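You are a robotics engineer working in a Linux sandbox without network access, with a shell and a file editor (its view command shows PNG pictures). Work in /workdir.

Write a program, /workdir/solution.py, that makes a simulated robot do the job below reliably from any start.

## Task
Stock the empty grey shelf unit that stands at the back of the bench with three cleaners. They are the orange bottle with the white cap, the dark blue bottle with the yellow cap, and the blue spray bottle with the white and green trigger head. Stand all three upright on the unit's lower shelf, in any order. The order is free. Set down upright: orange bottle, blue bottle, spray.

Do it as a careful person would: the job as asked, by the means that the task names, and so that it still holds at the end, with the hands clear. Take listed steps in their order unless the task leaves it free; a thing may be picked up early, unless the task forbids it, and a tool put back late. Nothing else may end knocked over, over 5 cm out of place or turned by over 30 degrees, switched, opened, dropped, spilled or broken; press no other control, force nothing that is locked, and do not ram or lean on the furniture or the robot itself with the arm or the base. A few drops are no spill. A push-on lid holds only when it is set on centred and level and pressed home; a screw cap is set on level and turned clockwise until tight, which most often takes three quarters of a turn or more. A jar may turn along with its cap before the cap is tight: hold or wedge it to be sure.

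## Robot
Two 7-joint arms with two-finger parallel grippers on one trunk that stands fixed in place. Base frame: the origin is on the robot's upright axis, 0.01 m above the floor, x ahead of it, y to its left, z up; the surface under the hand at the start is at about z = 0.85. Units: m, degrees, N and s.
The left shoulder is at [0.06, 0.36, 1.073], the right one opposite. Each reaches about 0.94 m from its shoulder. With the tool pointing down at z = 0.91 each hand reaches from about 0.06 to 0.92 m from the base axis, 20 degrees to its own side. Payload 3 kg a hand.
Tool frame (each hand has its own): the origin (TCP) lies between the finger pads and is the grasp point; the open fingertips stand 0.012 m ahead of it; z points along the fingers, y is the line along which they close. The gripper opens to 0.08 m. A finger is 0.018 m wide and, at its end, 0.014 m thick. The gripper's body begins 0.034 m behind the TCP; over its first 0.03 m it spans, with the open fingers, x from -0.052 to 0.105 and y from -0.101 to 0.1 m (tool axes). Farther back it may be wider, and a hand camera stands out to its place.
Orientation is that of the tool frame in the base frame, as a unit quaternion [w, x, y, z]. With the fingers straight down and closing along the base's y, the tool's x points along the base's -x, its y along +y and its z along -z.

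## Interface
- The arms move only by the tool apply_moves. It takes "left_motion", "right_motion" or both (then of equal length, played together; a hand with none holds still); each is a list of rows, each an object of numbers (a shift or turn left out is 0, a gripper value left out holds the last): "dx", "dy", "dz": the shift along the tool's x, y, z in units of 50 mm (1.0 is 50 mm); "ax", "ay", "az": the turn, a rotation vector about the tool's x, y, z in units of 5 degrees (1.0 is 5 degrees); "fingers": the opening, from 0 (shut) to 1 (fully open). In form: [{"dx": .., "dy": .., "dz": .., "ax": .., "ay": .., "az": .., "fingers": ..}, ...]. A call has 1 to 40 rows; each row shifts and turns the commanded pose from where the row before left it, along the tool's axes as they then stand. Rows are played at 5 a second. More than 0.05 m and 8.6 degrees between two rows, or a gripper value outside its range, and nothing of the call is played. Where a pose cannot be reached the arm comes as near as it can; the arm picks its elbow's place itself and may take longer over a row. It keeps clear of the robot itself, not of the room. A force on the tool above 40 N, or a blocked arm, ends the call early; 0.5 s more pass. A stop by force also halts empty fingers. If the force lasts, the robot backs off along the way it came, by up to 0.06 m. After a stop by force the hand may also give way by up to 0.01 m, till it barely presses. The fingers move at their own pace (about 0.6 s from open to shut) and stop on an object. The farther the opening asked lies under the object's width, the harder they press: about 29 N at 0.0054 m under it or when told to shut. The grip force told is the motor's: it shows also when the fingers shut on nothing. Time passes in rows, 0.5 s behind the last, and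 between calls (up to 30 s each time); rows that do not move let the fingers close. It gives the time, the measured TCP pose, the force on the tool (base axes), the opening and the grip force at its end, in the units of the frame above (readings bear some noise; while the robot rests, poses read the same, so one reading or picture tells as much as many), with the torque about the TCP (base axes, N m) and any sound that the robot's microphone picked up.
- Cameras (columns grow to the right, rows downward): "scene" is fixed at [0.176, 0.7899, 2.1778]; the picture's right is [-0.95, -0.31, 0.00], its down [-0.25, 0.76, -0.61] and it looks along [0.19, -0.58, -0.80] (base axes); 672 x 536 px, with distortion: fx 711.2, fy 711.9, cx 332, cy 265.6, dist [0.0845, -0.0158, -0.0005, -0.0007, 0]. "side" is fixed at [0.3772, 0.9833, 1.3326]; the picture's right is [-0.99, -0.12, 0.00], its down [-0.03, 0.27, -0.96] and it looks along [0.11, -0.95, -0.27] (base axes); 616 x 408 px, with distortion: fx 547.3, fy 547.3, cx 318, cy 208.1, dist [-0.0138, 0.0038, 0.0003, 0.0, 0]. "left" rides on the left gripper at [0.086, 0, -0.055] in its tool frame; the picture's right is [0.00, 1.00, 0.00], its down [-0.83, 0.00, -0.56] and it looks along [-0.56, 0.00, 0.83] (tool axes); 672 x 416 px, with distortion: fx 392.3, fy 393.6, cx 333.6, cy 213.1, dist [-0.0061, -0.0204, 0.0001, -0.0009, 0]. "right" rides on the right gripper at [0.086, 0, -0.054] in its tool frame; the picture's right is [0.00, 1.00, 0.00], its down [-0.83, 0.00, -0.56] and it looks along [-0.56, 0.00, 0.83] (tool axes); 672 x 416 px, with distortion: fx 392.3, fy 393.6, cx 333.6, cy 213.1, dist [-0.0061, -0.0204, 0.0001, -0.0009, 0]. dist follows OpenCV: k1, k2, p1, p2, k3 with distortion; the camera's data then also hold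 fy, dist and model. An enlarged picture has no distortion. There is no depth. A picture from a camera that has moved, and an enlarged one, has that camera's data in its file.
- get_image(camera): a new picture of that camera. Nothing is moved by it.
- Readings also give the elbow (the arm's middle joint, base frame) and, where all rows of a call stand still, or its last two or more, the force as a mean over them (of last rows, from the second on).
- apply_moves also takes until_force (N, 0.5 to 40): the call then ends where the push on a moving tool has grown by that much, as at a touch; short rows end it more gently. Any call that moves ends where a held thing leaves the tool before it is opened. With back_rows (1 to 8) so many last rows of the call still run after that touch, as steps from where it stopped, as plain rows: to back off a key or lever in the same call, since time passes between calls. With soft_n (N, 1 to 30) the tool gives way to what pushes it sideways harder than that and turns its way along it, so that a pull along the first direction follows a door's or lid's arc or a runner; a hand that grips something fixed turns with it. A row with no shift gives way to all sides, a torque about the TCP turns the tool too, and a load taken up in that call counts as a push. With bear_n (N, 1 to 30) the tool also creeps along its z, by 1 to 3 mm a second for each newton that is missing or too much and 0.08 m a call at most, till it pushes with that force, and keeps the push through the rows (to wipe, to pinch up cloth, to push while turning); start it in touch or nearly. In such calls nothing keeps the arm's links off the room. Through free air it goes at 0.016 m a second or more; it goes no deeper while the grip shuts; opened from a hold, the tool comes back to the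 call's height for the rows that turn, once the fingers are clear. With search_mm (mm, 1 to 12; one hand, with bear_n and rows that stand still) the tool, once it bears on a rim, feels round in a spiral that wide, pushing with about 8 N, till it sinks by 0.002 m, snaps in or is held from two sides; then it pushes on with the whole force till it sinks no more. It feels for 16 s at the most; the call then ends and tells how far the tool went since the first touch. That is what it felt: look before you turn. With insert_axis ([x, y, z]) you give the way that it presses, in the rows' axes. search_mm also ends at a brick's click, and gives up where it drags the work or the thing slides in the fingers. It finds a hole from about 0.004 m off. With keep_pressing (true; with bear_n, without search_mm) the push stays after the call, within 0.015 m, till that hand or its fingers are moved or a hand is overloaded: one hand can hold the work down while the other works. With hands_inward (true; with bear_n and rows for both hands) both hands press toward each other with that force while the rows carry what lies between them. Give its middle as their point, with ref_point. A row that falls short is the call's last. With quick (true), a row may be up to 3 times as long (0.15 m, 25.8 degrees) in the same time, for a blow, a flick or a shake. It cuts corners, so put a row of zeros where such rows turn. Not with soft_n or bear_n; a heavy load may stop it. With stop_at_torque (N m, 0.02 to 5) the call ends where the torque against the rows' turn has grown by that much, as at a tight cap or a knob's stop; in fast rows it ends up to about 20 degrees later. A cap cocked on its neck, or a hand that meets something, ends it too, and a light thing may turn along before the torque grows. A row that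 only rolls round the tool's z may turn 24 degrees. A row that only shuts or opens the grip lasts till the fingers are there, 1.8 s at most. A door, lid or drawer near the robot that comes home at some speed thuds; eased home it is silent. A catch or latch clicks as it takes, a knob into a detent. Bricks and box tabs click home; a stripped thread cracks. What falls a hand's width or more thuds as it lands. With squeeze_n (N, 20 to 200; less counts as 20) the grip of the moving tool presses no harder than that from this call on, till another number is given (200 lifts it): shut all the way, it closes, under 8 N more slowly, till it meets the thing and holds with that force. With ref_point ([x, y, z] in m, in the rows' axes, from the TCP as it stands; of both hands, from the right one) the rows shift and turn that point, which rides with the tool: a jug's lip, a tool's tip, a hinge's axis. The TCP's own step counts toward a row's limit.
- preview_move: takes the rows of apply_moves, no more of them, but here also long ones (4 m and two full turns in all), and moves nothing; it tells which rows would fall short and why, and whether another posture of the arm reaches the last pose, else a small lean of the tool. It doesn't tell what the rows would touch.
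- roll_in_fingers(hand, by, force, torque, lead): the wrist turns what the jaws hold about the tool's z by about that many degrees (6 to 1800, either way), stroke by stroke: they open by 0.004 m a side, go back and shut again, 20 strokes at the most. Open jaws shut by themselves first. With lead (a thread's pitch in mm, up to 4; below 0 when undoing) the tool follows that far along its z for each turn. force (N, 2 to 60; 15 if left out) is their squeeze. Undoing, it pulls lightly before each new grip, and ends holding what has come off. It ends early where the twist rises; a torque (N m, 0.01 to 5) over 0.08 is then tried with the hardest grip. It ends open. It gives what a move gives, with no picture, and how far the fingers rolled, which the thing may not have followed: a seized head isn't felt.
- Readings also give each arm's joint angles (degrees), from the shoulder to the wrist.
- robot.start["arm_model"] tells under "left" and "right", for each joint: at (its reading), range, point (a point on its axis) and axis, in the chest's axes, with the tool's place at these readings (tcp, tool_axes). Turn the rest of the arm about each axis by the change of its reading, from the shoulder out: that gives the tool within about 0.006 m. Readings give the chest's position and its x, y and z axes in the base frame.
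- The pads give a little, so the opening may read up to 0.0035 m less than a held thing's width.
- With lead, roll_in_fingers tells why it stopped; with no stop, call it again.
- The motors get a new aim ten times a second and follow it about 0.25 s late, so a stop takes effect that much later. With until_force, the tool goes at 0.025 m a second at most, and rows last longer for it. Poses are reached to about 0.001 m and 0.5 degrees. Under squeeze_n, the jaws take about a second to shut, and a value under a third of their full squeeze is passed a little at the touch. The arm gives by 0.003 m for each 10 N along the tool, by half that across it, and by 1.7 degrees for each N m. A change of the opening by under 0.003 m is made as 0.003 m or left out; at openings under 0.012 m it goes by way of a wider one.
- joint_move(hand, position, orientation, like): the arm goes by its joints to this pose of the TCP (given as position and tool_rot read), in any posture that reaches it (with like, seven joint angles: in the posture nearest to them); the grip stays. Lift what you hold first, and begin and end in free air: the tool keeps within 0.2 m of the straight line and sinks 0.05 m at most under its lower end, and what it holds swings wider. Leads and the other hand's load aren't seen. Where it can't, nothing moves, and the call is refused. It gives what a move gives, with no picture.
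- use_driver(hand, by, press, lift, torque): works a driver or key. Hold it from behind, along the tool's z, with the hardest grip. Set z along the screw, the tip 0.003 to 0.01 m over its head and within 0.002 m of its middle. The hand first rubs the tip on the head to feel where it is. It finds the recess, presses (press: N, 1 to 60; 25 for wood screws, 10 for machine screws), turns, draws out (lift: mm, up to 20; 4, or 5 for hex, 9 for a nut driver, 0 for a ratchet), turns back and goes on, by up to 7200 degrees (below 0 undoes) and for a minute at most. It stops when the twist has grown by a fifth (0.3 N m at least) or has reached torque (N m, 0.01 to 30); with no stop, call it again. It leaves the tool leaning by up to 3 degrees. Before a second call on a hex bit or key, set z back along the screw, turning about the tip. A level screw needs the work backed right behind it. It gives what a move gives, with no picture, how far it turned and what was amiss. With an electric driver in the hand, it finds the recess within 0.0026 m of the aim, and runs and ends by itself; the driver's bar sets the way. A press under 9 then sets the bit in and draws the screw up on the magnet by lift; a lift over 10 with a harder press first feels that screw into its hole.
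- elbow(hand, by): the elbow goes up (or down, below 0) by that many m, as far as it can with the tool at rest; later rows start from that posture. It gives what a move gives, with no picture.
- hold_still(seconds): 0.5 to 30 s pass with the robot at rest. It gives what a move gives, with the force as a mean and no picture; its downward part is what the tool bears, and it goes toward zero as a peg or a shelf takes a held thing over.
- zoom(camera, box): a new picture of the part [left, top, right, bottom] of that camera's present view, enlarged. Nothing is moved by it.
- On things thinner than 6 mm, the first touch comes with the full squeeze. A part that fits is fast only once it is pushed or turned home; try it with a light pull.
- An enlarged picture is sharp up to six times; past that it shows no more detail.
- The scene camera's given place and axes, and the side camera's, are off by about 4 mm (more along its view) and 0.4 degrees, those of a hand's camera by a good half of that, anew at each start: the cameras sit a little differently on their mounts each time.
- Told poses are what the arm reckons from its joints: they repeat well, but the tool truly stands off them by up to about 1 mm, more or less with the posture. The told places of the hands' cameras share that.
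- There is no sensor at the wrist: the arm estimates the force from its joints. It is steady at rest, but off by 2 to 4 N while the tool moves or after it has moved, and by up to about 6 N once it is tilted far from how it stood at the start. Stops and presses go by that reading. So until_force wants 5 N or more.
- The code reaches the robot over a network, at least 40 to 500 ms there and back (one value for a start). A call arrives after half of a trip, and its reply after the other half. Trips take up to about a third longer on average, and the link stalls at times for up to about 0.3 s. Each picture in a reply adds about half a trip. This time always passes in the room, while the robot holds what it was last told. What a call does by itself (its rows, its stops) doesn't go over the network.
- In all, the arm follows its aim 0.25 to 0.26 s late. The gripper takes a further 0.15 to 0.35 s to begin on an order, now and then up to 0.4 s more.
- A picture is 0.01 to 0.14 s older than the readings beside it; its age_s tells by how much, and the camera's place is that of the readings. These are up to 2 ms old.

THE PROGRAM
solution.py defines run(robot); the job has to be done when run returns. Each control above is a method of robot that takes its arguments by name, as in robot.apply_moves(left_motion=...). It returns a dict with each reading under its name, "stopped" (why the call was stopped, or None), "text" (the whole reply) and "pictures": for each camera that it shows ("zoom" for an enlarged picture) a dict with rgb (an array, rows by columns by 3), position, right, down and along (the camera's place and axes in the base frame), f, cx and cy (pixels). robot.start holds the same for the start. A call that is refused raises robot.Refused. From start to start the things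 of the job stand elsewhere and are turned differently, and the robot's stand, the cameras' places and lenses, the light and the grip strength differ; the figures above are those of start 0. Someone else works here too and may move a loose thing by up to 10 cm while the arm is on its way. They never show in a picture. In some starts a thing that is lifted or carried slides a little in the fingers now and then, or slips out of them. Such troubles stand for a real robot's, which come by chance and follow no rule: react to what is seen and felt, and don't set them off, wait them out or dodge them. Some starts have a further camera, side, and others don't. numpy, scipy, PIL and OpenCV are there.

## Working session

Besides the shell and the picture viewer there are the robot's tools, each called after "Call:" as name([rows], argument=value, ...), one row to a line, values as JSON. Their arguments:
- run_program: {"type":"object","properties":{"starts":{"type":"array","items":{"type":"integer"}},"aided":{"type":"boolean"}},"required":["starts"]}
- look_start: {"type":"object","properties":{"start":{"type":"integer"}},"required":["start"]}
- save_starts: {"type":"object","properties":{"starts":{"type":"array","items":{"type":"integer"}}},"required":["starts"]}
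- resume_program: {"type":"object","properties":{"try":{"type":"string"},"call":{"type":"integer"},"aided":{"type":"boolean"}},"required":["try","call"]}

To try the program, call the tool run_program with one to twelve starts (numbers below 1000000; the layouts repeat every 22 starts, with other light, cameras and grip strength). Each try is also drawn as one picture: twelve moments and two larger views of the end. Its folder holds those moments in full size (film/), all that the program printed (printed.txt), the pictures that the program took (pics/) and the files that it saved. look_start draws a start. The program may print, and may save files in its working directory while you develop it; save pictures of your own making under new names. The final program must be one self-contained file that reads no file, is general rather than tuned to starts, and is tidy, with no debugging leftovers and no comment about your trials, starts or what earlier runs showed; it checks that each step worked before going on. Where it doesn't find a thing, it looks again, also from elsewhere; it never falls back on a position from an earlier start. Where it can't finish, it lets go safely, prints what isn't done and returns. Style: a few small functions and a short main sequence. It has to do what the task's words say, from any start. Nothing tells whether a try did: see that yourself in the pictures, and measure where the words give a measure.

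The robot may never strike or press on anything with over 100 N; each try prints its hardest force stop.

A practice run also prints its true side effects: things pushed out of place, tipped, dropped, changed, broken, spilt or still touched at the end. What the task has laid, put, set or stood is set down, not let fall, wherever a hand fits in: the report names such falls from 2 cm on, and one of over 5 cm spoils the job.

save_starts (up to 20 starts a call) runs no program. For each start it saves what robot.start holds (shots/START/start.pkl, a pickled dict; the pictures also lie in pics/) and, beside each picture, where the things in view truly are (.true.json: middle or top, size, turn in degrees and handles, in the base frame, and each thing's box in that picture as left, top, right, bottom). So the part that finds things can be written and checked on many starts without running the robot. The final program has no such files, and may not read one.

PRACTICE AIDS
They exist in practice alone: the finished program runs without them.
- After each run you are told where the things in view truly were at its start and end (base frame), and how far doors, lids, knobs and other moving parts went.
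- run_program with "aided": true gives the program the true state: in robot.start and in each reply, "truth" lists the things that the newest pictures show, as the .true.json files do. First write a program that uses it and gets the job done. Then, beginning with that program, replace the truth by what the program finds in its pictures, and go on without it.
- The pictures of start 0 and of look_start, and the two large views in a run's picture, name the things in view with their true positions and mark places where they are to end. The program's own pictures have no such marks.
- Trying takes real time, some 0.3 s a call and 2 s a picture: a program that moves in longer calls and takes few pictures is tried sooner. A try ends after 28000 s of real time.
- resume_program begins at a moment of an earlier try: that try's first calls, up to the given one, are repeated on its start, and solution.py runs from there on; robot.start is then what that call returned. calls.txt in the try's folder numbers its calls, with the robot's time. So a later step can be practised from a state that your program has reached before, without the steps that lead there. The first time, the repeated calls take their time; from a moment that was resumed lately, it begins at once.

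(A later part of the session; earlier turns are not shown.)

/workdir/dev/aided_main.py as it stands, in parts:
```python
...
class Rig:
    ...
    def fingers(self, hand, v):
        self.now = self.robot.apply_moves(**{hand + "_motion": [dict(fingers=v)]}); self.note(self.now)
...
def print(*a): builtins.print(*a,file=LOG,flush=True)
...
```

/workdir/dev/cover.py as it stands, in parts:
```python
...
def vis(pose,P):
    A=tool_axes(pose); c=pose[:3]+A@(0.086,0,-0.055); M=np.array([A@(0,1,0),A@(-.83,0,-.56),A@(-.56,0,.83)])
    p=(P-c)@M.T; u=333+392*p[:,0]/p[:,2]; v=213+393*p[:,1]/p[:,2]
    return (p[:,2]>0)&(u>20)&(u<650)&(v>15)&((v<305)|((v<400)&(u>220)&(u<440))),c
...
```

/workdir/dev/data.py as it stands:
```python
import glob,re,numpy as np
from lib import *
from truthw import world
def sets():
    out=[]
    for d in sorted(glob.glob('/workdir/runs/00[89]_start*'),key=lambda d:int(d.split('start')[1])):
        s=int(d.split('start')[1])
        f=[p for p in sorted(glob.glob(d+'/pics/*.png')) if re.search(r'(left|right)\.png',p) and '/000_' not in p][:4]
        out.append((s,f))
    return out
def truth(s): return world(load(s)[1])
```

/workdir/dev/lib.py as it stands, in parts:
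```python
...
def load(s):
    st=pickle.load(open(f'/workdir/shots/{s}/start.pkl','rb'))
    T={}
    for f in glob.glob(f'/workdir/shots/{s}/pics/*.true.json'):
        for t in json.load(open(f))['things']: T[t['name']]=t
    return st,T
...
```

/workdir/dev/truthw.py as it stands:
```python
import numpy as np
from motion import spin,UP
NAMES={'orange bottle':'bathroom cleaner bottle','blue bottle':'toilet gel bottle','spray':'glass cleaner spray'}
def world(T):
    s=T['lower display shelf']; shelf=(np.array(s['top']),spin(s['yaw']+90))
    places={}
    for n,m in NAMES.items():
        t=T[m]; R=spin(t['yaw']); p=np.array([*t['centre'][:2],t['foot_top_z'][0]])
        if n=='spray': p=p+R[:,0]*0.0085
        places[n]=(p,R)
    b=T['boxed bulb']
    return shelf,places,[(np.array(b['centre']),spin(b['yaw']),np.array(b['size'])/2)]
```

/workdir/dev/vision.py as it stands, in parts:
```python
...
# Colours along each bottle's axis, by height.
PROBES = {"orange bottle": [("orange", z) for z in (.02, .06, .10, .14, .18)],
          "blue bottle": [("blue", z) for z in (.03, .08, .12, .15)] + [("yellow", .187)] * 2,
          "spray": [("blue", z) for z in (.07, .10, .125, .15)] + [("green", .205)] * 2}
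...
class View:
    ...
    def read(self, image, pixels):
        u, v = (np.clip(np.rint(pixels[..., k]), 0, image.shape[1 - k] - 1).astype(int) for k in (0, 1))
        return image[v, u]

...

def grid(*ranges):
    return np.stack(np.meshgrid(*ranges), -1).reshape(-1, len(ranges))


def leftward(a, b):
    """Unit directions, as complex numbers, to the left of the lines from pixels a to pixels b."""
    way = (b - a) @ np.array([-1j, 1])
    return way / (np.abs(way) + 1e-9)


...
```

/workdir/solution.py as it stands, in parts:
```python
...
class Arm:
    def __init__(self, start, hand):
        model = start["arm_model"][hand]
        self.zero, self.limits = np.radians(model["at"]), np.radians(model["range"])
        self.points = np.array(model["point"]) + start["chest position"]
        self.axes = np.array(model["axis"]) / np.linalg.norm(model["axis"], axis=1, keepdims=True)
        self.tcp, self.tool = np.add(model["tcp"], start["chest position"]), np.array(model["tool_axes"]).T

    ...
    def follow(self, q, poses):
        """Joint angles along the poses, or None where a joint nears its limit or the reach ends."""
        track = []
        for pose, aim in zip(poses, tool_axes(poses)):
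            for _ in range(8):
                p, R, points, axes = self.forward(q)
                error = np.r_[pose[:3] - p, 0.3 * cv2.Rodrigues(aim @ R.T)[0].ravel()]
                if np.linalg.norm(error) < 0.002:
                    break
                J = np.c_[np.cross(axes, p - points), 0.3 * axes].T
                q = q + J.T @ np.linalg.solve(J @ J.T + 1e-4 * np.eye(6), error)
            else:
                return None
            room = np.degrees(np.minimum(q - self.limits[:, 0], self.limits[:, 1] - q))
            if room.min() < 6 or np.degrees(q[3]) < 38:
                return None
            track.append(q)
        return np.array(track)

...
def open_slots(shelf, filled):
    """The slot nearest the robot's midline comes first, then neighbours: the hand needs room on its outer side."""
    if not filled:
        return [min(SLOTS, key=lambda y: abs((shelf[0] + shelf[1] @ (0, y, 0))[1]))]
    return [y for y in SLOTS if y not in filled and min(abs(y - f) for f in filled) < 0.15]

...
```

```bash
cd /workdir/dev; python3 - <<'E'
from lib import *
for s in [0,1001, 5002, 20003, 70004, 123456, 345678, 777777, 999998]:
    st,T=load(s)
    print(s,s%22,[T[n]['size'] if n in T else None for n in ('bathroom cleaner bottle','toilet gel bottle','glass cleaner spray','boxed bulb','lower display shelf')],T['lower display shelf']['top'], load(s%22)[1]['lower display shelf']['top'],T['glass cleaner spray']['centre'],load(s%22)[1]['glass cleaner spray']['centre'])
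print(st['arm_model']['left']['range'])
E
cat tdiag.py
```

```text
0 0 [[0.086, 0.045, 0.226], [0.08, 0.045, 0.188], [0.101, 0.048, 0.258], [0.06, 0.06, 0.115], [0.58, 0.15]] [0.886, 0.024, 0.92] [0.886, 0.024, 0.92] [0.422, -0.036, 0.979] [0.422, -0.036, 0.979]
1001 11 [[0.086, 0.045, 0.226], [0.08, 0.045, 0.188], [0.101, 0.048, 0.258], [0.06, 0.06, 0.115], [0.58, 0.15]] [0.932, 0.113, 0.94] [0.932, 0.112, 0.94] [0.574, 0.182, 0.999] [0.574, 0.181, 0.999]
5002 8 [[0.086, 0.045, 0.226], [0.08, 0.045, 0.188], [0.101, 0.048, 0.258], [0.06, 0.06, 0.115], [0.58, 0.15]] [0.891, -0.006, 0.933] [0.891, -0.006, 0.933] [0.658, -0.199, 0.992] [0.658, -0.2, 0.992]
20003 5 [[0.086, 0.045, 0.226], [0.08, 0.045, 0.188], [0.101, 0.048, 0.258], [0.06, 0.06, 0.115], [0.58, 0.15]] [0.92, 0.02, 0.938] [0.92, 0.02, 0.938] [0.77, 0.011, 0.997] [0.77, 0.011, 0.997]
70004 0 [[0.086, 0.045, 0.226], [0.08, 0.045, 0.188], [0.101, 0.048, 0.258], [0.06, 0.06, 0.115], [0.58, 0.15]] [0.886, 0.024, 0.92] [0.886, 0.024, 0.92] [0.422, -0.036, 0.979] [0.422, -0.036, 0.979]
123456 14 [[0.086, 0.045, 0.226], [0.08, 0.045, 0.188], [0.101, 0.048, 0.258], [0.06, 0.06, 0.115], [0.58, 0.15]] [0.857, 0.085, 0.921] [0.857, 0.085, 0.921] [0.338, 0.016, 0.98] [0.338, 0.016, 0.98]
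345678 14 [[0.086, 0.045, 0.226], [0.08, 0.045, 0.188], [0.101, 0.048, 0.258], [0.06, 0.06, 0.115], [0.58, 0.15]] [0.857, 0.085, 0.921] [0.857, 0.085, 0.921] [0.338, 0.016, 0.98] [0.338, 0.016, 0.98]
777777 11 [[0.086, 0.045, 0.226], [0.08, 0.045, 0.188], [0.101, 0.048, 0.258], [0.06, 0.06, 0.115], [0.58, 0.15]] [0.932, 0.113, 0.94] [0.932, 0.112, 0.94] [0.574, 0.182, 0.999] [0.574, 0.181, 0.999]
999998 10 [[0.086, 0.045, 0.226], [0.08, 0.045, 0.188], [0.101, 0.048, 0.258], [0.06, 0.06, 0.115], [0.58, 0.15]] [0.888, 0.083, 0.928] [0.888, 0.083, 0.928] [0.698, 0.13, 0.987] [0.698, 0.13, 0.987]
[[-164.0, 164.0], [-99.0, 99.0], [-164.0, 164.0], [6.0, 174.0], [-164.0, 164.0], [-33.0, 179.0], [-209.0, 119.0]]
import sys,time,collections
from lib import load
import motion
from motion import *
from truthw import world
import inspect
C=collections.Counter()
def tracer(frame,event,arg):
    if frame.f_code.co_name not in('works','follow'): return None
    frame.f_trace_lines=False
    def loc(fr,ev,a):
        if ev=='return':
            if fr.f_code.co_name=='follow':
                if a is None:
                    L=fr.f_locals; tracer.why=('reach' if 'room' not in L or np.linalg.norm(L['error'])>=0.002 or L['room'].min()>=6 else 'j%d'%(L['room'].argmin()+1))+'@%d'%(10*len(L['track'])//len(L['poses']))
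            else:
                m=fr.f_locals['move']; ln=inspect.getsourcelines(motion)[0][fr.f_lineno-2].strip()[:70]
                C[(m['name'],m['hand'],'shelve' if m['slot'] is not None else 'shift','OK' if a else (tracer.why if 'track is None' in ln else ln))]+=1
        return loc
    return loc
for s in map(int,sys.argv[1:]):
    st,T=load(s); shelf,places,clutter=world(T); P=Planner(st)
    todo=list(places); filled=[]
    while todo:
        m=P.next_move(shelf,places,todo,open_slots(shelf,filled),clutter)
        if not m:
            C.clear(); sys.settrace(tracer); P.next_move(shelf,places,todo,open_slots(shelf,filled),clutter); sys.settrace(None)
            print(s,todo,filled)
            for k,v in sorted(C.items()): print('  ',k,v)
            break
        places[m['name']]=m['end']
        if m['slot'] is not None: todo.remove(m['name']); filled.append(m['slot'])
```

```bash
cd /workdir/dev; cp motion.py motion_old.py; cat > motion.py <<'E'
import itertools
from collections import namedtuple

import cv2
import numpy as np
from scipy.spatial.transform import Rotation

# ---------------------------------------------------------------- shapes

HANDS = {"left": 1, "right": -1}
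UP = np.array([0.0, 0.0, 1.0])

# The shelf unit in its own frame: origin on the lower board's middle, x inward, y to the left.
LOWER, HEADROOM, TOP, FRONT, BACK, SIDE = 0.07, 0.311, 0.43, -0.079, 0.08, 0.308
ROOM = [((-0.66, 0.3), (-2, 0.34), (-0.2, -LOWER)),           # bench
        ((FRONT, BACK), (-SIDE, SIDE), (-LOWER, 0)),          # lower board
        ((FRONT, BACK), (-SIDE, SIDE), (HEADROOM, TOP)),      # upper board
        ((FRONT, BACK), (SIDE - .01, SIDE), (-LOWER, TOP)),   # side panels
        ((FRONT, BACK), (-SIDE, .01 - SIDE), (-LOWER, TOP)),
        ((BACK, 0.3), (-2, 2), (-1, 1)),                      # wall
        ((-0.34, 0.3), (0.6, 2), (-1, 1.2)),                  # racking
        ((-0.25, 0.1), (-0.7, -0.41), (-LOWER, 0.15))]        # labeller
PITCH = 0.125

# A grip on a standing bottle: height over its foot, stand-off from its axis, dip of the tool, headings against
# its wide side, and a penalty. Only grips on the flat faces fit under the upper board.
Grip = namedtuple("Grip", "height standoff dip headings penalty")
ALONG, ACROSS, ROUND = (0, 180), (70, 90, 110, 250, 270, 290), tuple(range(0, 360, 30))
Bottle = namedtuple("Bottle", "boxes faces tops necks")
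BOTTLES = {
    "orange bottle": Bottle(
        boxes=[((0, 0, .099), (.044, .023, .099)), ((0, 0, .215), (.019, .019, .015))],
        faces=[Grip(.160, .019, 22, ALONG, 0), Grip(.168, .020, 35, ALONG, .1)],
        tops=[Grip(.210, 0, 90, ROUND, .1), Grip(.210, 0, 65, ROUND, .2), Grip(.212, 0, 40, ROUND, .4)],
        necks=[.212]),
    "blue bottle": Bottle(
        boxes=[((0, 0, .07), (.04, .023, .07)), ((0, 0, .178), (.022, .016, .038))],
        faces=[Grip(.112, .013, 22, ALONG, 0), Grip(.112, .020, 35, ALONG, .1)],
        tops=[Grip(.188, 0, 90, ROUND, .2), Grip(.187, 0, 65, ROUND, .2), Grip(.184, 0, 40, ROUND, .3)],
        necks=[.184, .15]),
    "spray": Bottle(
        boxes=[((0, 0, .095), (.042, .024, .095)), ((-.008, 0, .224), (.051, .016, .034))],
        faces=[Grip(.108, .016, 22, ALONG, 0), Grip(.105, .023, 35, ALONG, .1)],
        tops=[Grip(.239, 0, 90, ALONG, .1), Grip(.243, 0, 65, ALONG, .2), Grip(.162, .004, 18, ACROSS, .5)],
        necks=[.16, .145]),
}

# The hand as balls (x, y, z, radius) in its tool frame: body, camera, box, wrist; and the open fingers.
PALM = np.array([(0, y, z, r) for y in (-.08, -.04, 0, .04, .08) for z, r in ((-.055, .023), (-.078, .028))]
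                + [(.09, 0, -.066, .023), (.05, 0, -.085, .02), (-.036, 0, -.054, .021), (-.036, 0, -.076, .021)]
                + [(0, 0, z, .048) for z in (-.125, -.165, -.205, -.25)] + [(0, -.055, -.12, .035)])
HAND = np.vstack([PALM, [(0, s * y, z, r) for s in (-1, 1) for y, z, r in ((.047, 0, .006), (.053, -.02, .01))]])


# ---------------------------------------------------------------- geometry
# A tool pose is (x, y, z, heading, dip): the fingers always close along a level line.
# A place is (origin, axes); a bottle's origin is the middle of its foot.

def spin(degrees):
    c, s = np.cos(np.radians(degrees)), np.sin(np.radians(degrees))
    return np.array([[c, -s, 0], [s, c, 0], [0, 0, 1]])


def wrap(degrees):
    return (degrees + 180) % 360 - 180


def bearing(vector):
    return np.degrees(np.arctan2(vector[1], vector[0]))


def grid(*ranges):
    return np.stack(np.meshgrid(*ranges), -1).reshape(-1, len(ranges))


def tool_axes(poses):
    h, d = np.radians(poses[..., 3]), np.radians(poses[..., 4])
    z = np.stack([np.cos(h) * np.cos(d), np.sin(h) * np.cos(d), -np.sin(d)], -1)
    y = np.stack([-np.sin(h), np.cos(h), 0 * h], -1)
    return np.stack([np.cross(y, z), y, z], -1)


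def between(keys, step=0.03, turn=6.0):
    poses = [np.array(keys[0], float)]
    for a, b in zip(keys, keys[1:]):
        rows = max(np.linalg.norm(b[:3] - a[:3]) / step, np.linalg.norm(b[3:] - a[3:]) / turn)
        poses += list(np.linspace(a, b, int(np.ceil(rows)) + 1)[1:])
    return np.array(poses)


def shifted(pose, by):
    return pose + np.r_[by, 0, 0]


def mirrored(pose, hand):
    return np.multiply(pose, (1, HANDS[hand], 1, HANDS[hand], 1))


def upright(place):
    return place[1][2, 2] > 0.985


def local(point, shelf):
    return (point[:3] - shelf[0]) @ shelf[1]


def shelved(place, shelf):
    x, y, z = local(place[0], shelf)
    return upright(place) and FRONT + 0.025 < x < BACK and abs(y) < SIDE and abs(z) < 0.015


def placed(balls, origins, axes):
    """The balls of a moving frame at all of its places."""
    middles = origins[:, None] + balls[:, :3] @ axes.transpose(0, 2, 1)
    return np.c_[middles.reshape(-1, 3), np.tile(balls[:, 3], len(origins))]


def gaps(balls, boxes):
    """For each box (middle, axes, half sizes), the least distance of the balls from it."""
    outside = np.array([np.abs((balls[:, :3] - middle) @ axes) - half for middle, axes, half in boxes])
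    return (np.linalg.norm(np.maximum(outside, 0), axis=2) + np.minimum(outside.max(2), 0) - balls[:, 3]).min(1)


def boxes_at(place, boxes):
    return [(place[0] + place[1] @ middle, place[1], np.array(half)) for middle, half in boxes]


def bottle_balls(name):
    return np.array([(m[0] + x, 0, m[2] + z, h[1]) for m, h in BOTTLES[name].boxes
                     for x in np.linspace(-1, 1, 3) * (h[0] - h[1]) for z in np.linspace(-1, 1, 4) * max(h[2] - h[1], 0)])


class Arm:
    """The kinematics of one arm, to tell beforehand whether it can follow a path."""

    def __init__(self, start, hand):
        model = start["arm_model"][hand]
        self.zero, self.limits = np.radians(model["at"]), np.radians(model["range"])
        self.points = np.array(model["point"]) + start["chest position"]
        self.axes = np.array(model["axis"]) / np.linalg.norm(model["axis"], axis=1, keepdims=True)
        self.tcp, self.tool = np.add(model["tcp"], start["chest position"]), np.array(model["tool_axes"]).T
        self.rest = self.follow(self.zero, between([np.r_[self.tcp, 0, 90], mirrored(PARK, hand)]))[-1]

    def forward(self, angles):
        turns = Rotation.from_rotvec(self.axes * (angles - self.zero)[:, None]).as_matrix()
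        R, t, points, axes = np.eye(3), np.zeros(3), [], []
        for point, axis, turn in zip(self.points, self.axes, turns):
            points.append(R @ point + t)
            axes.append(R @ axis)
            R = R @ turn
            t = points[-1] - R @ point
        return R @ self.tcp + t, R @ self.tool, np.array(points), np.array(axes)

    def follow(self, angles, poses):
        """Joint angles along the poses, or None where a joint nears its limit or the reach ends."""
        track = []
        for pose, aim in zip(poses, tool_axes(poses)):
            for _ in range(8):
                p, R, points, axes = self.forward(angles)
                error = np.r_[pose[:3] - p, 0.3 * cv2.Rodrigues(aim @ R.T)[0].ravel()]
                if np.linalg.norm(error) < 0.002:
                    break
                J = np.c_[np.cross(axes, p - points), 0.3 * axes].T
                angles = angles + J.T @ np.linalg.solve(J @ J.T + 1e-4 * np.eye(6), error)
            else:
                return None
            room = np.degrees(np.minimum(angles - self.limits[:, 0], self.limits[:, 1] - angles))
            if room.min() < 6 or np.degrees(angles[3]) < 38:
                return None
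            track.append(angles)
        return np.array(track)

    def balls(self, angles):
        _, _, points, axes = self.forward(angles)
        wrist = [(*(points[5] + s * axes[5]), 0.058) for s in (-0.06, 0, 0.06)]
        return np.array(wrist + [(*p, 0.08) for p in np.linspace(points[5], points[3], 6)[1:]])


# ---------------------------------------------------------------- planning

PARK = (0.30, 0.33, 1.45, -20, 100)
LOW, HIGH = 0.03, 0.29
World = namedtuple("World", "shelf places clutter")
# carry: the tool's key poses from the grip to the set-down, the last one straight under the one before.
Move = namedtuple("Move", "name hand carry cost")


def way_out(pose, hand, shelf):
    """Key poses from a grip back to the parking pose: off the bottle, clear of the shelf unit, up."""
    way = tool_axes(pose)[:, 2]
    if way[2] > -0.62:
        way = way * (1, 1, 0) / np.hypot(*way[:2])
    back = shifted(pose, -0.07 * way)
    out = shifted(back, -shelf[1][:, 0] * max(local(back, shelf)[0] + 0.2, 0))
    return [back, out, np.r_[out[:2], shelf[0][2] + 0.32, out[3:]], mirrored(PARK, hand)]


def grip_pose(foot, heading, grip):
    return np.r_[foot + spin(heading) @ (-grip.standoff, 0, grip.height), heading, grip.dip]


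def natural(heading, hand):
    """The heading within the turn that this hand's wrist is likeliest to reach."""
    return wrap(heading + 30 * HANDS[hand]) - 30 * HANDS[hand]


def takes(place, hand, grip):
    for turn in grip.headings:
        heading = natural(bearing(place[1][:, 0]) + turn, hand)
        if -135 < heading * HANDS[hand] < 75:
            yield grip_pose(place[0], heading, grip), grip.penalty + 0.3 * abs(np.sin(np.radians(turn)))


def routes(start, end):
    """Ways across the bench from one pose to another: low and straight, low with a bend, or over everything."""
    a, b = shifted(start, LOW * UP), shifted(end, LOW * UP)
    yield [a, b], 0
    for side in (-0.1, 0.1):
        yield [a, shifted((a + b) / 2, spin(bearing(b - a)) @ (0, side, 0)), b], 0.25
    yield [shifted(start, HIGH * UP), shifted(end, HIGH * UP)], 3


def shelvings(name, place, shelf, slots, hands=HANDS):
    """Moves that take a standing bottle by its flat faces and set it on the lower board."""
    for hand, slot, slant, grip in itertools.product(hands, slots, (4, 14, 24, 34, 44), BOTTLES[name].faces):
        put = grip_pose(shelf[0] + shelf[1] @ (-0.01, slot, 0), bearing(shelf[1][:, 0]) - slant * HANDS[hand], grip)
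        over = shifted(put, 0.024 * UP)
        before = shifted(over, -0.145 * shelf[1][:, 0])
        for take, penalty in takes(place, hand, grip):
            cost = penalty + np.linalg.norm(before[:2] - take[:2]) + (abs(put[3] - take[3]) + slant) / 400
            for route, risk in routes(take, np.r_[before[:2], take[2:]]):
                yield Move(name, hand, [take, *route, before, over, put], cost + risk)


def shifts(name, place, goal):
    """Moves that set a standing bottle down elsewhere on the bench."""
    for hand, grip, flip in itertools.product(HANDS, BOTTLES[name].faces + BOTTLES[name].tops, (0, 180)):
        turn = wrap(bearing(goal[1][:, 0]) - bearing(place[1][:, 0]) + flip)
        for take, penalty in takes(place, hand, grip):
            put = grip_pose(goal[0], take[3] + turn, grip)
            if -135 < put[3] * HANDS[hand] < 75:
                for route, risk in routes(take, put):
                    yield Move(name, hand, [take, *route, put], penalty + risk + abs(turn) / 600)


def raisings(name, place, shelf):
    """Moves that take a fallen bottle by its neck and tip it up about its foot."""
    foot, axis = place[0], place[1][:, 2]
    rise = np.degrees(np.arcsin(axis[2]))
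    floor = shelf[0][2] - (LOWER if local(foot, shelf)[0] < FRONT else 0)
    middle = (shelf[0] + shelf[1] @ (-0.35, 0, 0) - foot) * (1, 1, 0)
    for hand, neck, dip, sense, turn, pull in itertools.product(
            HANDS, BOTTLES[name].necks, range(50, 135, 10), (-1, 1), range(-120, 121, 30), (0, 0.5)):
        heading, carry = natural(bearing(axis) + 90 + 90 * sense, hand), []
        for t in np.linspace(0, 1, 7):
            lean, late = np.radians((1 - t) * (90 - rise)), max(1.5 * t - 0.5, 0)
            up = spin(bearing(axis) + late * turn) @ (np.sin(lean), 0, np.cos(lean))
            height = floor + (foot[2] - floor) * np.sin(lean) / np.cos(np.radians(rise)) + 0.012 * late
            carry.append(np.r_[np.r_[foot[:2], height] + late * pull * middle + neck * up,
                               heading + late * turn, dip + sense * t * (90 - rise)])
        cost = abs(turn) / 200 + pull + abs(dip - 90) / 200 + BOTTLES[name].necks.index(neck) / 2
        yield Move(name, hand, carry + [shifted(carry[-1], -0.012 * UP)], cost)


def carried(place, poses):
    """The places of a bottle along poses, gripped at the first of them."""
    turns = tool_axes(poses) @ tool_axes(poses[0]).T
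    return poses[:, :3] + turns @ (place[0] - poses[0, :3]), turns @ place[1]


def after(move, world):
    feet, axes = carried(world.places[move.name], np.array(move.carry))
    return world._replace(places={**world.places, move.name: (feet[-1], axes[-1])})


def works(move, world, arms, margin=0.012):
    """Whether the arm can make the move with the bottle, the hand and the forearm clear of everything."""
    name, hand, carry, _ = move
    place, shape = world.places[name], BOTTLES[name].boxes
    things = boxes_at(world.shelf, [(np.mean(spans, 1), np.ptp(spans, axis=1) / 2) for spans in ROOM]) + world.clutter
    things += [box for other, at in world.places.items() if other != name for box in boxes_at(at, BOTTLES[other].boxes)]
    feet, axes = carried(place, between(carry[:-1]))
    load = placed(bottle_balls(name), feet, axes)
    at_rest = gaps(load[:len(load) // len(feet)], things[1:])
    if np.any(gaps(load, things[1:]) < np.minimum(margin, at_rest - 0.003)):
        return False
    come, leave = way_out(carry[0], hand, world.shelf)[::-1], way_out(carry[-1], hand, world.shelf)
    for keys, own in ((come, place), (leave, after(move, world).places[name])):
        poses = between(keys)
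        if gaps(placed(HAND, poses[:, :3], tool_axes(poses)), boxes_at(own, shape)).min() < 0.005:
            return False
    if not upright(place) and gaps(placed(PALM, carry[0][None, :3], tool_axes(carry[0])[None]), boxes_at(place, shape)).min() < 0:
        return False
    poses = between(come + carry + leave)
    body = placed(HAND, poses[:, :3], tool_axes(poses))
    track = arms[hand].follow(arms[hand].rest, poses) if gaps(body, things).min() >= margin else None
    if track is None:
        return False
    links, side = np.vstack([arms[hand].balls(angles) for angles in track]), (np.zeros(3), np.diag([1, HANDS[hand], 1]))
    other_arm = boxes_at(side, [((.02, -.36, 1), (.16, .13, .5)), ((.2, -.36, 1.65), (.22, .16, .24))])
    own_base = boxes_at(side, [((.04, .36, .9), (.13, .13, .3))])
    return (gaps(links, things).min() >= margin and gaps(np.vstack([body, links]), other_arm).min() > 0
            and gaps(np.vstack([body, load]), own_base).min() > 0)


def cheapest(moves, world, arms, limit):
    return next((m for m in sorted(moves, key=lambda m: m.cost) if m.cost < limit and works(m, world, arms)), None)


def open_slots(world):
    """The slot nearest the robot's midline comes first, then neighbours: the hand needs room on its outer side."""
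    filled = [local(place[0], world.shelf)[1] for place in world.places.values() if shelved(place, world.shelf)]
    if not filled:
        return [PITCH * np.clip(np.round(-(world.shelf[0][1]) / PITCH), -1, 1)]
    return [y for f in filled for y in (f - PITCH, f + PITCH) if abs(y) < 0.18 and np.abs(np.subtract(filled, y)).min() > 0.11]


def toward_shelf(world, names, arms, limit):
    """A move that shelves a bottle, or else one that sets it down in front of the shelf, turned so that the next can."""
    shelf, slots = world.shelf, open_slots(world)
    move = cheapest([m for name in names for m in shelvings(name, world.places[name], shelf, slots)], world, arms, limit)
    goals = []
    for name, hand, x, y, slant in itertools.product(names, HANDS, (-.2, -.27, -.35), (-.14, -.07, 0, .07, .14), (35, 55)):
        goal = shelf[0] + shelf[1] @ (x, y + np.mean(slots), -LOWER), shelf[1] @ spin(-slant * HANDS[hand])
        goals.append((np.linalg.norm(goal[0] - world.places[name][0]) + np.hypot(x + .2, y), name, hand, goal))
    for _, name, hand, goal in sorted(goals, key=lambda g: g[0]):
        if move:
            break
        then = world._replace(places={**world.places, name: goal})
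        if cheapest(shelvings(name, goal, shelf, slots, [hand]), then, arms, 1):
            move = cheapest(shifts(name, world.places[name], goal), world, arms, limit)
    return move


def out_of_the_way(world, names, arms, limit):
    """A move that sets a bottle aside so that one of them can go toward the shelf."""
    shelf, rng = world.shelf, np.random.default_rng(0)
    for _ in range(40):
        name = names[rng.integers(len(names))]
        goal = shelf[0] + shelf[1] @ (rng.uniform(-.56, -.2), rng.uniform(-.38, .26), -LOWER), spin(rng.uniform(0, 180))
        move = cheapest(shifts(name, world.places[name], goal), world, arms, limit)
        if move and toward_shelf(after(move, world), names, arms, limit):
            return move


def next_move(world, arms):
    waiting = [name for name, place in world.places.items() if not shelved(place, world.shelf)]
    standing = [name for name in waiting if upright(world.places[name])]
    move = cheapest([m for name in waiting if name not in standing for m in raisings(name, world.places[name], world.shelf)],
                    world, arms, np.inf)
    for limit, way in itertools.product((2, np.inf), (toward_shelf, out_of_the_way)):
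        move = move or (standing and way(world, standing, arms, limit))
    return move
E
python3 - <<'E'
s=open('vision.py').read()
i=s.index('def grid'); j=s.index('def leftward')
open('vision.py','w').write(s[:i]+s[j:])
E
cat > truthw.py <<'E'
import numpy as np
from motion import spin,UP
NAMES={'orange bottle':'bathroom cleaner bottle','blue bottle':'toilet gel bottle','spray':'glass cleaner spray'}
def heading_of(R): return np.degrees(np.arctan2(R[1,0],R[0,0]))
def world(T):
    s=T['lower display shelf']; shelf=(np.array(s['top']),spin(s['yaw']+90))
    places={}
    for n,m in NAMES.items():
        t=T[m]; R=spin(t['yaw']); p=np.array([*t['centre'][:2],t['foot_top_z'][0]])
        if n=='spray': p=p+R[:,0]*0.0085
        places[n]=(p,R)
    b=T['boxed bulb']
    return shelf,places,[(np.array(b['centre']),spin(b['yaw']),np.array(b['size'])/2)]
E
sed -i 's/from truthw import world/from truthw import world,heading_of/' data.py
cat > tplan.py <<'E'
import sys,time
from lib import load
from motion import *
from truthw import world
def solve(W,arms):
    out=[]; t0=time.time(); ok=False
    while len(out)<10:
        if all(shelved(p,W.shelf) for p in W.places.values()): ok=True; break
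        m=next_move(W,arms)
        if not m: out.append('FAIL'); break
        up=upright(W.places[m.name]); W=after(m,W); c=m.carry; p=W.places[m.name]
        out.append(f"{m.name[:3]}/{m.hand[0]}/{'S%.2f'%local(p[0],W.shelf)[1] if shelved(p,W.shelf) else 'sh' if up else 'UP'} h{c[0][3]:.0f}>{c[-1][3]:.0f} d{c[0][4]:.0f}{' HIGH' if m.cost>3 else ''}")
    return ok,len(out),f'{time.time()-t0:.0f}s '+' | '.join(out)
if __name__=='__main__':
  for s in map(int,sys.argv[1:]):
    st,T=load(s); print(s,*solve(World(*world(T)),{h:Arm(st,h) for h in HANDS})[1:],flush=True)
E
export OMP_NUM_THREADS=1; (python3 tplan.py $(seq 0 2 21) > p0.txt &  python3 tplan.py $(seq 1 2 21) > p1.txt; wait); sort -n p0.txt p1.txt
```

```text
0 4 1s spr/r/S-0.00 h1>3 d22 | ora/l/S0.12 h33>-5 d35 | blu/l/sh h-118>-86 d40 | blu/r/S-0.12 h34>23 d35
1 6 4s spr/r/sh h10>53 d65 | spr/r/S0.12 h53>32 d35 | blu/r/sh h67>33 d65 | blu/r/S-0.00 h33>32 d22 | ora/r/sh h-4>33 d90 | ora/r/S-0.13 h33>2 d35
2 5 6s ora/r/S-0.00 h102>31 d22 | spr/l/sh h-25>-38 d65 | spr/l/S0.12 h-38>-27 d22 | blu/r/sh h125>62 d65 | blu/r/S-0.12 h32>21 d35
3 6 4s spr/l/sh h-30>41 d65 | spr/r/S-0.00 h41>50 d35 | ora/l/sh h-102>-29 d35 | ora/l/S0.12 h-29>2 d35 | blu/r/sh h-29>41 d90 | blu/r/S-0.12 h41>30 d35
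4 1 458s FAIL
5 5 1s spr/l/sh h-40>-41 d35 | spr/l/S-0.00 h-41>-10 d35 | blu/r/S-0.12 h-20>-2 d22 | ora/l/sh h-73>-41 d65 | ora/l/S0.12 h-41>-20 d22
6 6 4s ora/l/sh h-84>-52 d22 | ora/l/S-0.00 h-52>-31 d22 | spr/r/sh h-22>-32 d65 | spr/l/S0.13 h-32>-21 d35 | blu/l/sh h57>38 d65 | blu/r/S-0.12 h38>27 d35
7 6 6s spr/r/sh h93>34 d90 | spr/r/S-0.00 h34>33 d35 | ora/l/sh h-92>-36 d65 | ora/l/S0.12 h-36>-25 d35 | blu/r/sh h11>54 d90 | blu/r/S-0.12 h54>23 d35
8 6 4s spr/r/sh h5>36 d65 | spr/r/S-0.00 h36>35 d35 | blu/l/sh h-76>-34 d65 | blu/l/S0.12 h-34>-23 d35 | ora/r/sh h-6>36 d90 | ora/r/S-0.12 h36>25 d35
9 5 2s spr/l/sh h-33>-33 d65 | spr/l/S0.00 h-33>-32 d35 | ora/r/S-0.12 h76>26 d35 | blu/l/sh h-84>-63 d40 | blu/l/S0.13 h-33>-22 d35
10 6 19s ora/r/sh h126>5 d65 | ora/r/S-0.12 h35>14 d35 | spr/r/sh h79>3 d65 | blu/l/S0.00 h36>-4 d35 | spr/r/sh h113>75 d18 | spr/l/S0.12 h-35>-14 d35
11 5 6s spr/l/sh h-77>-125 d90 | spr/r/S-0.12 h55>4 d35 | ora/l/S0.00 h-98>-24 d35 | blu/l/sh h-24>-35 d40 | blu/l/S0.12 h-35>-14 d22
12 5 2s spr/l/S-0.00 h-83>-42 d35 | blu/r/sh h96>37 d35 | blu/r/S-0.13 h37>26 d22 | ora/l/sh h-52>-53 d90 | ora/l/S0.12 h-53>-12 d35
13 6 5s spr/r/sh h32>39 d65 | spr/r/S0.00 h39>38 d22 | ora/r/sh h19>-31 d22 | ora/l/S0.12 h-31>-20 d35 | blu/r/sh h-37>39 d90 | blu/r/S-0.12 h39>8 d35
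14 6 8s spr/r/sh h-51>-52 d90 | spr/l/S-0.12 h-52>-41 d22 | ora/l/sh h22>-52 d90 | ora/l/S-0.00 h-52>-11 d35 | blu/l/sh h-134>-22 d40 | blu/l/S0.12 h-52>-21 d35
15 4 2s ora/l/S0.00 h35>-2 d22 | spr/l/sh h-112>-33 d35 | spr/l/S0.12 h-33>-22 d35 | blu/r/S-0.12 h-73>6 d35
16 5 3s ora/l/S0.00 h36>1 d22 | spr/l/sh h-114>-50 d22 | spr/l/S0.12 h-50>-19 d35 | blu/r/sh h87>70 d65 | blu/r/S-0.12 h40>19 d22
17 5 5s spr/l/sh h-48>-130 d90 | spr/r/S0.00 h50>39 d22 | ora/l/sh h-30>-40 d65 | ora/l/S0.12 h-40>-19 d22 | blu/r/S-0.12 h-61>-1 d22
18 5 5s spr/l/S0.00 h-120>-37 d35 | blu/l/sh h-133>-58 d35 | blu/l/S0.12 h-58>-27 d35 | ora/r/sh h106>22 d65 | ora/r/S-0.12 h52>11 d35
19 5 7s spr/l/sh h5>-51 d65 | spr/l/S-0.00 h-51>-40 d35 | ora/l/S0.12 h30>0 d22 | blu/r/sh h4>39 d65 | blu/r/S-0.12 h39>28 d22
20 6 6s spr/l/sh h-11>-48 d65 | spr/l/S0.00 h-48>-37 d35 | blu/l/sh h-44>42 d65 | blu/r/S-0.12 h42>21 d35 | ora/l/sh h-59>-48 d90 | ora/l/S0.12 h-48>-7 d35
21 6 3s spr/l/sh h-36>-28 d65 | spr/l/S-0.12 h-28>-27 d35 | ora/l/sh h-37>-48 d90 | ora/l/S0.00 h-48>-37 d22 | blu/l/sh h-25>-58 d65 | blu/l/S0.13 h-28>-17 d35
```

```bash
cd /workdir/dev; cat > tdiag.py <<'E'
import sys,inspect,collections
from lib import load
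import motion
from motion import *
from truthw import world
SRC=inspect.getsourcelines(motion)[0]
def why(move,W,arms):
    res={}
    def tracer(frame,event,arg):
        if frame.f_code.co_name not in('works','follow'): return None
        frame.f_trace_lines=False
        def loc(fr,ev,a):
            if ev=='return':
                L=fr.f_locals
                if fr.f_code.co_name=='follow':
                    if a is None: res['ik']=('reach' if 'room' not in L or np.linalg.norm(L['error'])>=0.002 or L['room'].min()>=6 else 'j%d'%(L['room'].argmin()+1))+'@%d'%(10*len(L['track'])//len(L['poses']))
                elif a: res['r']='OK'
                elif 'ik' in res: res['r']=res['ik']
                elif 'links' in L: g=gaps(L['links'],L['things']); res['r']='links%d %.0f'%(g.argmin(),g.min()*1000) if g.min()<L['margin'] else 'otherarm' if gaps(np.vstack([L['body'],L['links']]),L['other_arm']).min()<=0 else 'base'
                elif 'body' in L: g=gaps(L['body'],L['things']); res['r']='body%d %.0f'%(g.argmin(),g.min()*1000)
                elif 'come' in L: res['r']='own' if 'upright' not in SRC[fr.f_lineno-2] else 'palm'
                else: res['r']='load%d'%(1+(gaps(L['load'],L['things'][1:])-np.minimum(L['margin'],L['at_rest']-.003)).argmin())
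            return loc
        return loc
    sys.settrace(tracer); works(move,W,arms); sys.settrace(None); return res['r']
if __name__=='__main__':
    st,T=load(int(sys.argv[1])); W=World(*world(T)); arms={h:Arm(st,h) for h in HANDS}
    for n in sys.argv[2:]:
        print(n,local(W.places[n][0],W.shelf))
        for hand in HANDS:
            for g in BOTTLES[n].faces+BOTTLES[n].tops:
                for take,_ in takes(W.places[n],hand,g):
                    print(' ',hand,g.height,g.dip,round(take[3]),why(Move(n,hand,[take,shifted(take,LOW*UP),take],0),W,arms))
E
OMP_NUM_THREADS=1 python3 tdiag.py 4 spray
```

```text
spray [-0.15066329 -0.04822474 -0.07      ]
  left 0.108 22 -96 body3 -6
  left 0.105 35 -96 body2 5
  left 0.239 90 -96 body2 -34
  left 0.243 65 -96 body2 -24
  left 0.162 18 -26 body10 8
  left 0.162 18 -6 j7@3
  left 0.162 18 14 j7@3
  right 0.108 22 84 body8 -36
  right 0.105 35 84 body8 -47
  right 0.239 90 84 body2 -34
  right 0.243 65 84 body2 -24
  right 0.162 18 -26 body10 8
  right 0.162 18 -6 j7@3
  right 0.162 18 14 j7@3
```

```bash
cd /workdir/dev; python3 - <<'E'
s=open('motion.py').read()
s=s.replace("local(back, shelf)[0] + 0.2, 0)","local(back, shelf)[0] + 0.23, 0)")
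i=s.index('def takes('); j=s.index('def routes(')
s=s[:i]+'''def holds(name, world, arms, grips):
    """The ways (hand, grip, pose, penalty) in which these arms can get at a standing bottle and lift it."""
    foot, axes = world.places[name]
    found = []
    for hand, grip in itertools.product(arms, grips):
        for turn in grip.headings:
            take = grip_pose(foot, natural(bearing(axes[:, 0]) + turn, hand), grip)
            if in_range(take, hand) and works(Move(name, hand, [take, shifted(take, LOW * UP), take], 0), world, arms):
                found.append((hand, grip, take, grip.penalty + 0.3 * abs(np.sin(np.radians(turn)))))
    return found


'''+s[j:]
s=s.replace('''def holds(''','''def in_range(pose, hand):
    return -135 < pose[3] * HANDS[hand] < 75


def holds(''')
i=s.index('def shelvings('); j=s.index('def raisings(')
s=s[:i]+'''def shelvings(name, ways, world):
    """Moves that take a standing bottle by its flat faces and set it on the lower board."""
    origin, axes = world.shelf
    for (hand, grip, take, penalty), slot, slant in itertools.product(ways, open_slots(world), (4, 14, 24, 34, 44)):
        if grip in BOTTLES[name].faces:
            put = grip_pose(origin + axes @ (-0.01, slot, 0), bearing(axes[:, 0]) - slant * HANDS[hand], grip)
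            over = shifted(put, 0.024 * UP)
            before = shifted(over, -0.145 * axes[:, 0])
            cost = penalty + np.linalg.norm(before[:2] - take[:2]) + (abs(put[3] - take[3]) + slant) / 400
            for route, risk in routes(take, np.r_[before[:2], take[2:]]):
                yield Move(name, hand, [take, *route, before, over, put], cost + risk)


def shifts(name, ways, world, goal):
    """Moves that set a standing bottle down elsewhere on the bench."""
    for (hand, grip, take, penalty), flip in itertools.product(ways, (0, 180)):
        turn = wrap(bearing(goal[1][:, 0]) - bearing(world.places[name][1][:, 0]) + flip)
        put = grip_pose(goal[0], take[3] + turn, grip)
        if in_range(put, hand):
            for route, risk in routes(take, put):
                yield Move(name, hand, [take, *route, put], penalty + risk + abs(turn) / 600)


'''+s[j:]
i=s.index('def toward_shelf(')
s=s[:i]+'''def all_holds(world, arms):
    return {name: holds(name, world, arms, BOTTLES[name].faces + BOTTLES[name].tops)
            for name, place in world.places.items() if upright(place) and not shelved(place, world.shelf)}


def toward_shelf(world, arms, ways, limit):
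    """A move that shelves a bottle, or else one that sets it down in front of the shelf, turned so that the next can."""
    origin, axes = world.shelf
    move = cheapest([m for name in ways for m in shelvings(name, ways[name], world)], world, arms, limit)
    goals = []
    for name, hand, x, y, slant in itertools.product(ways, HANDS, (-.2, -.27, -.35), (-.14, -.07, 0, .07, .14), (35, 55)):
        goal = origin + axes @ (x, y + np.mean(open_slots(world)), -LOWER), axes @ spin(-slant * HANDS[hand])
        goals.append((np.linalg.norm(goal[0] - world.places[name][0]) + np.hypot(x + .2, y), name, hand, goal))
    for _, name, hand, goal in sorted(goals, key=lambda g: g[0]):
        if not move and ways[name]:
            then = world._replace(places={**world.places, name: goal})
            if cheapest(shelvings(name, holds(name, then, {hand: arms[hand]}, BOTTLES[name].faces), then), then, arms, 1):
                move = cheapest(shifts(name, ways[name], world, goal), world, arms, limit)
    return move


def out_of_the_way(world, arms, ways, limit):
    """A move that sets a bottle aside so that one of them can go toward the shelf."""
    rng = np.random.default_rng(0)
    for _, name in itertools.product(range(8), ways):
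        spot = world.shelf[0] + world.shelf[1] @ (rng.uniform(-.56, -.2), rng.uniform(-.38, .26), -LOWER)
        move = cheapest(shifts(name, ways[name], world, (spot, spin(rng.uniform(0, 180)))), world, arms, limit)
        if move and toward_shelf(after(move, world), arms, all_holds(after(move, world), arms), limit):
            return move


def next_move(world, arms):
    fallen = [m for name, place in world.places.items() if not upright(place) for m in raisings(name, place, world.shelf)]
    move, ways = cheapest(fallen, world, arms, np.inf), all_holds(world, arms)
    for limit, plan in itertools.product((2, np.inf), (toward_shelf, out_of_the_way)):
        move = move or plan(world, arms, ways, limit)
    return move
'''
open('motion.py','w').write(s)
E
export OMP_NUM_THREADS=1; (timeout 500 python3 tplan.py $(seq 0 2 21) > p0.txt &  timeout 500 python3 tplan.py $(seq 1 2 21) > p1.txt; wait); sort -n p0.txt p1.txt | cut -c1-200 | awk '{ if ($1==4||$1==10||$1==11||/FAIL|HIGH/) print; else printf "%s:%s/%s ",$1,$2,$3 }'
```

```text
0:4/3s 1:6/7s 2:5/6s 3:6/7s 4 1 80s FAIL
5:5/6s 6:6/7s 7:6/8s 8:6/7s 9:5/5s 10 5 9s ora/l/sh h-54>-23 d90 | ora/r/S-0.12 h7>4 d35 | spr/l/S0.00 h-101>-44 d35 | blu/l/sh h36>-35 d90 | blu/l/S0.13 h-35>-14 d35
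11 5 7s spr/l/sh h-77>-125 d90 | spr/r/S-0.12 h55>4 d35 | ora/l/S0.00 h-98>-24 d35 | blu/l/sh h-24>-35 d40 | blu/l/S0.12 h-35>-14 d22
12:5/7s 13:6/7s 14:6/7s 15:4/4s 16:5/4s 17:6/8s 18:5/5s 19:5/7s 20:6/7s 21:6/6s 
```

```bash
cd /workdir/dev; sed -i 's/for take,_ in takes(W.places\[n\],hand,g):/for take in [t for t in (grip_pose(W.places[n][0],natural(bearing(W.places[n][1][:,0])+a,hand),g) for a in g.headings) if in_range(t,hand)]:/' tdiag.py; cat > t4.py <<'E'
from tdiag import *
from tplan import solve
st,T=load(4); W=World(*world(T)); arms={h:Arm(st,h) for h in HANDS}
print({n:(local(p[0],W.shelf).round(2),round(bearing(p[1][:,0]))) for n,p in W.places.items()},local(W.clutter[0][0],W.shelf))
ways=all_holds(W,arms)
for n in ways: print(n,[(h[0],g.dip,round(t[3])) for h,g,t,_ in ways[n]])
for n in ways:
    W1=W._replace(places={n:W.places[n]}); print(n,solve(W1,arms))
C=collections.Counter()
for m in shelvings('spray',ways['spray'],W): C[why(m,W,arms)]+=1
print(C)
E
OMP_NUM_THREADS=1 python3 tdiag.py 4 spray;OMP_NUM_THREADS=1 python3 t4.py
```

```text
spray [-0.15066329 -0.04822474 -0.07      ]
  left 0.108 22 -96 body3 -6
  left 0.105 35 -96 body3 12
  left 0.239 90 -96 body2 -34
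  left 0.243 65 -96 body2 -24
  left 0.162 18 -26 body10 -2
  left 0.162 18 -6 j6@3
  left 0.162 18 14 j7@3
  right 0.108 22 84 body8 -36
  right 0.105 35 84 body8 -51
  right 0.239 90 84 body2 -34
  right 0.243 65 84 body2 -24
  right 0.162 18 -26 body10 -2
  right 0.162 18 -6 j7@3
  right 0.162 18 14 j7@3
{'orange bottle': (array([-0.48,  0.15, -0.07]), 54), 'blue bottle': (array([-0.37, -0.31, -0.07]), 107), 'spray': (array([-0.15, -0.05, -0.07]), -96)} [-0.20271139 -0.24607538 -0.012     ]
orange bottle [('l', 22, 54), ('l', 22, -126), ('l', 35, 54), ('l', 35, -126), ('l', 90, 54), ('l', 90, -126), ('l', 90, -96), ('l', 90, -66), ('l', 90, -36), ('l', 90, -6), ('l', 90, 24), ('l', 65, 54), ('l', 65, -126), ('l', 65, -96), ('l', 65, -66), ('l', 65, -36), ('l', 65, -6), ('l', 65, 24), ('l', 40, 54), ('l', 40, -126), ('l', 40, -96), ('l', 40, 24), ('r', 65, 54), ('r', 65, 84), ('r', 65, 114), ('r', 65, 24), ('r', 40, 54), ('r', 40, 84), ('r', 40, 114), ('r', 40, 24)]
blue bottle [('l', 22, -73), ('l', 35, -73), ('l', 65, -103), ('l', 65, -73), ('l', 40, -103), ('l', 40, -73), ('l', 40, -43), ('r', 90, 107), ('r', 90, -73), ('r', 90, -43), ('r', 90, -13), ('r', 90, 17), ('r', 90, 47), ('r', 90, 77), ('r', 65, 107), ('r', 65, -73), ('r', 65, -43), ('r', 65, -13), ('r', 65, 17), ('r', 65, 47), ('r', 65, 77), ('r', 40, 107), ('r', 40, -43), ('r', 40, 47), ('r', 40, 77)]
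spray []
orange bottle (True, 1, '1s ora/l/S0.00 h54>-2 d22')
blue bottle (True, 1, '1s blu/l/S0.00 h-73>-42 d22')
spray (False, 1, '0s FAIL')
Counter()
```

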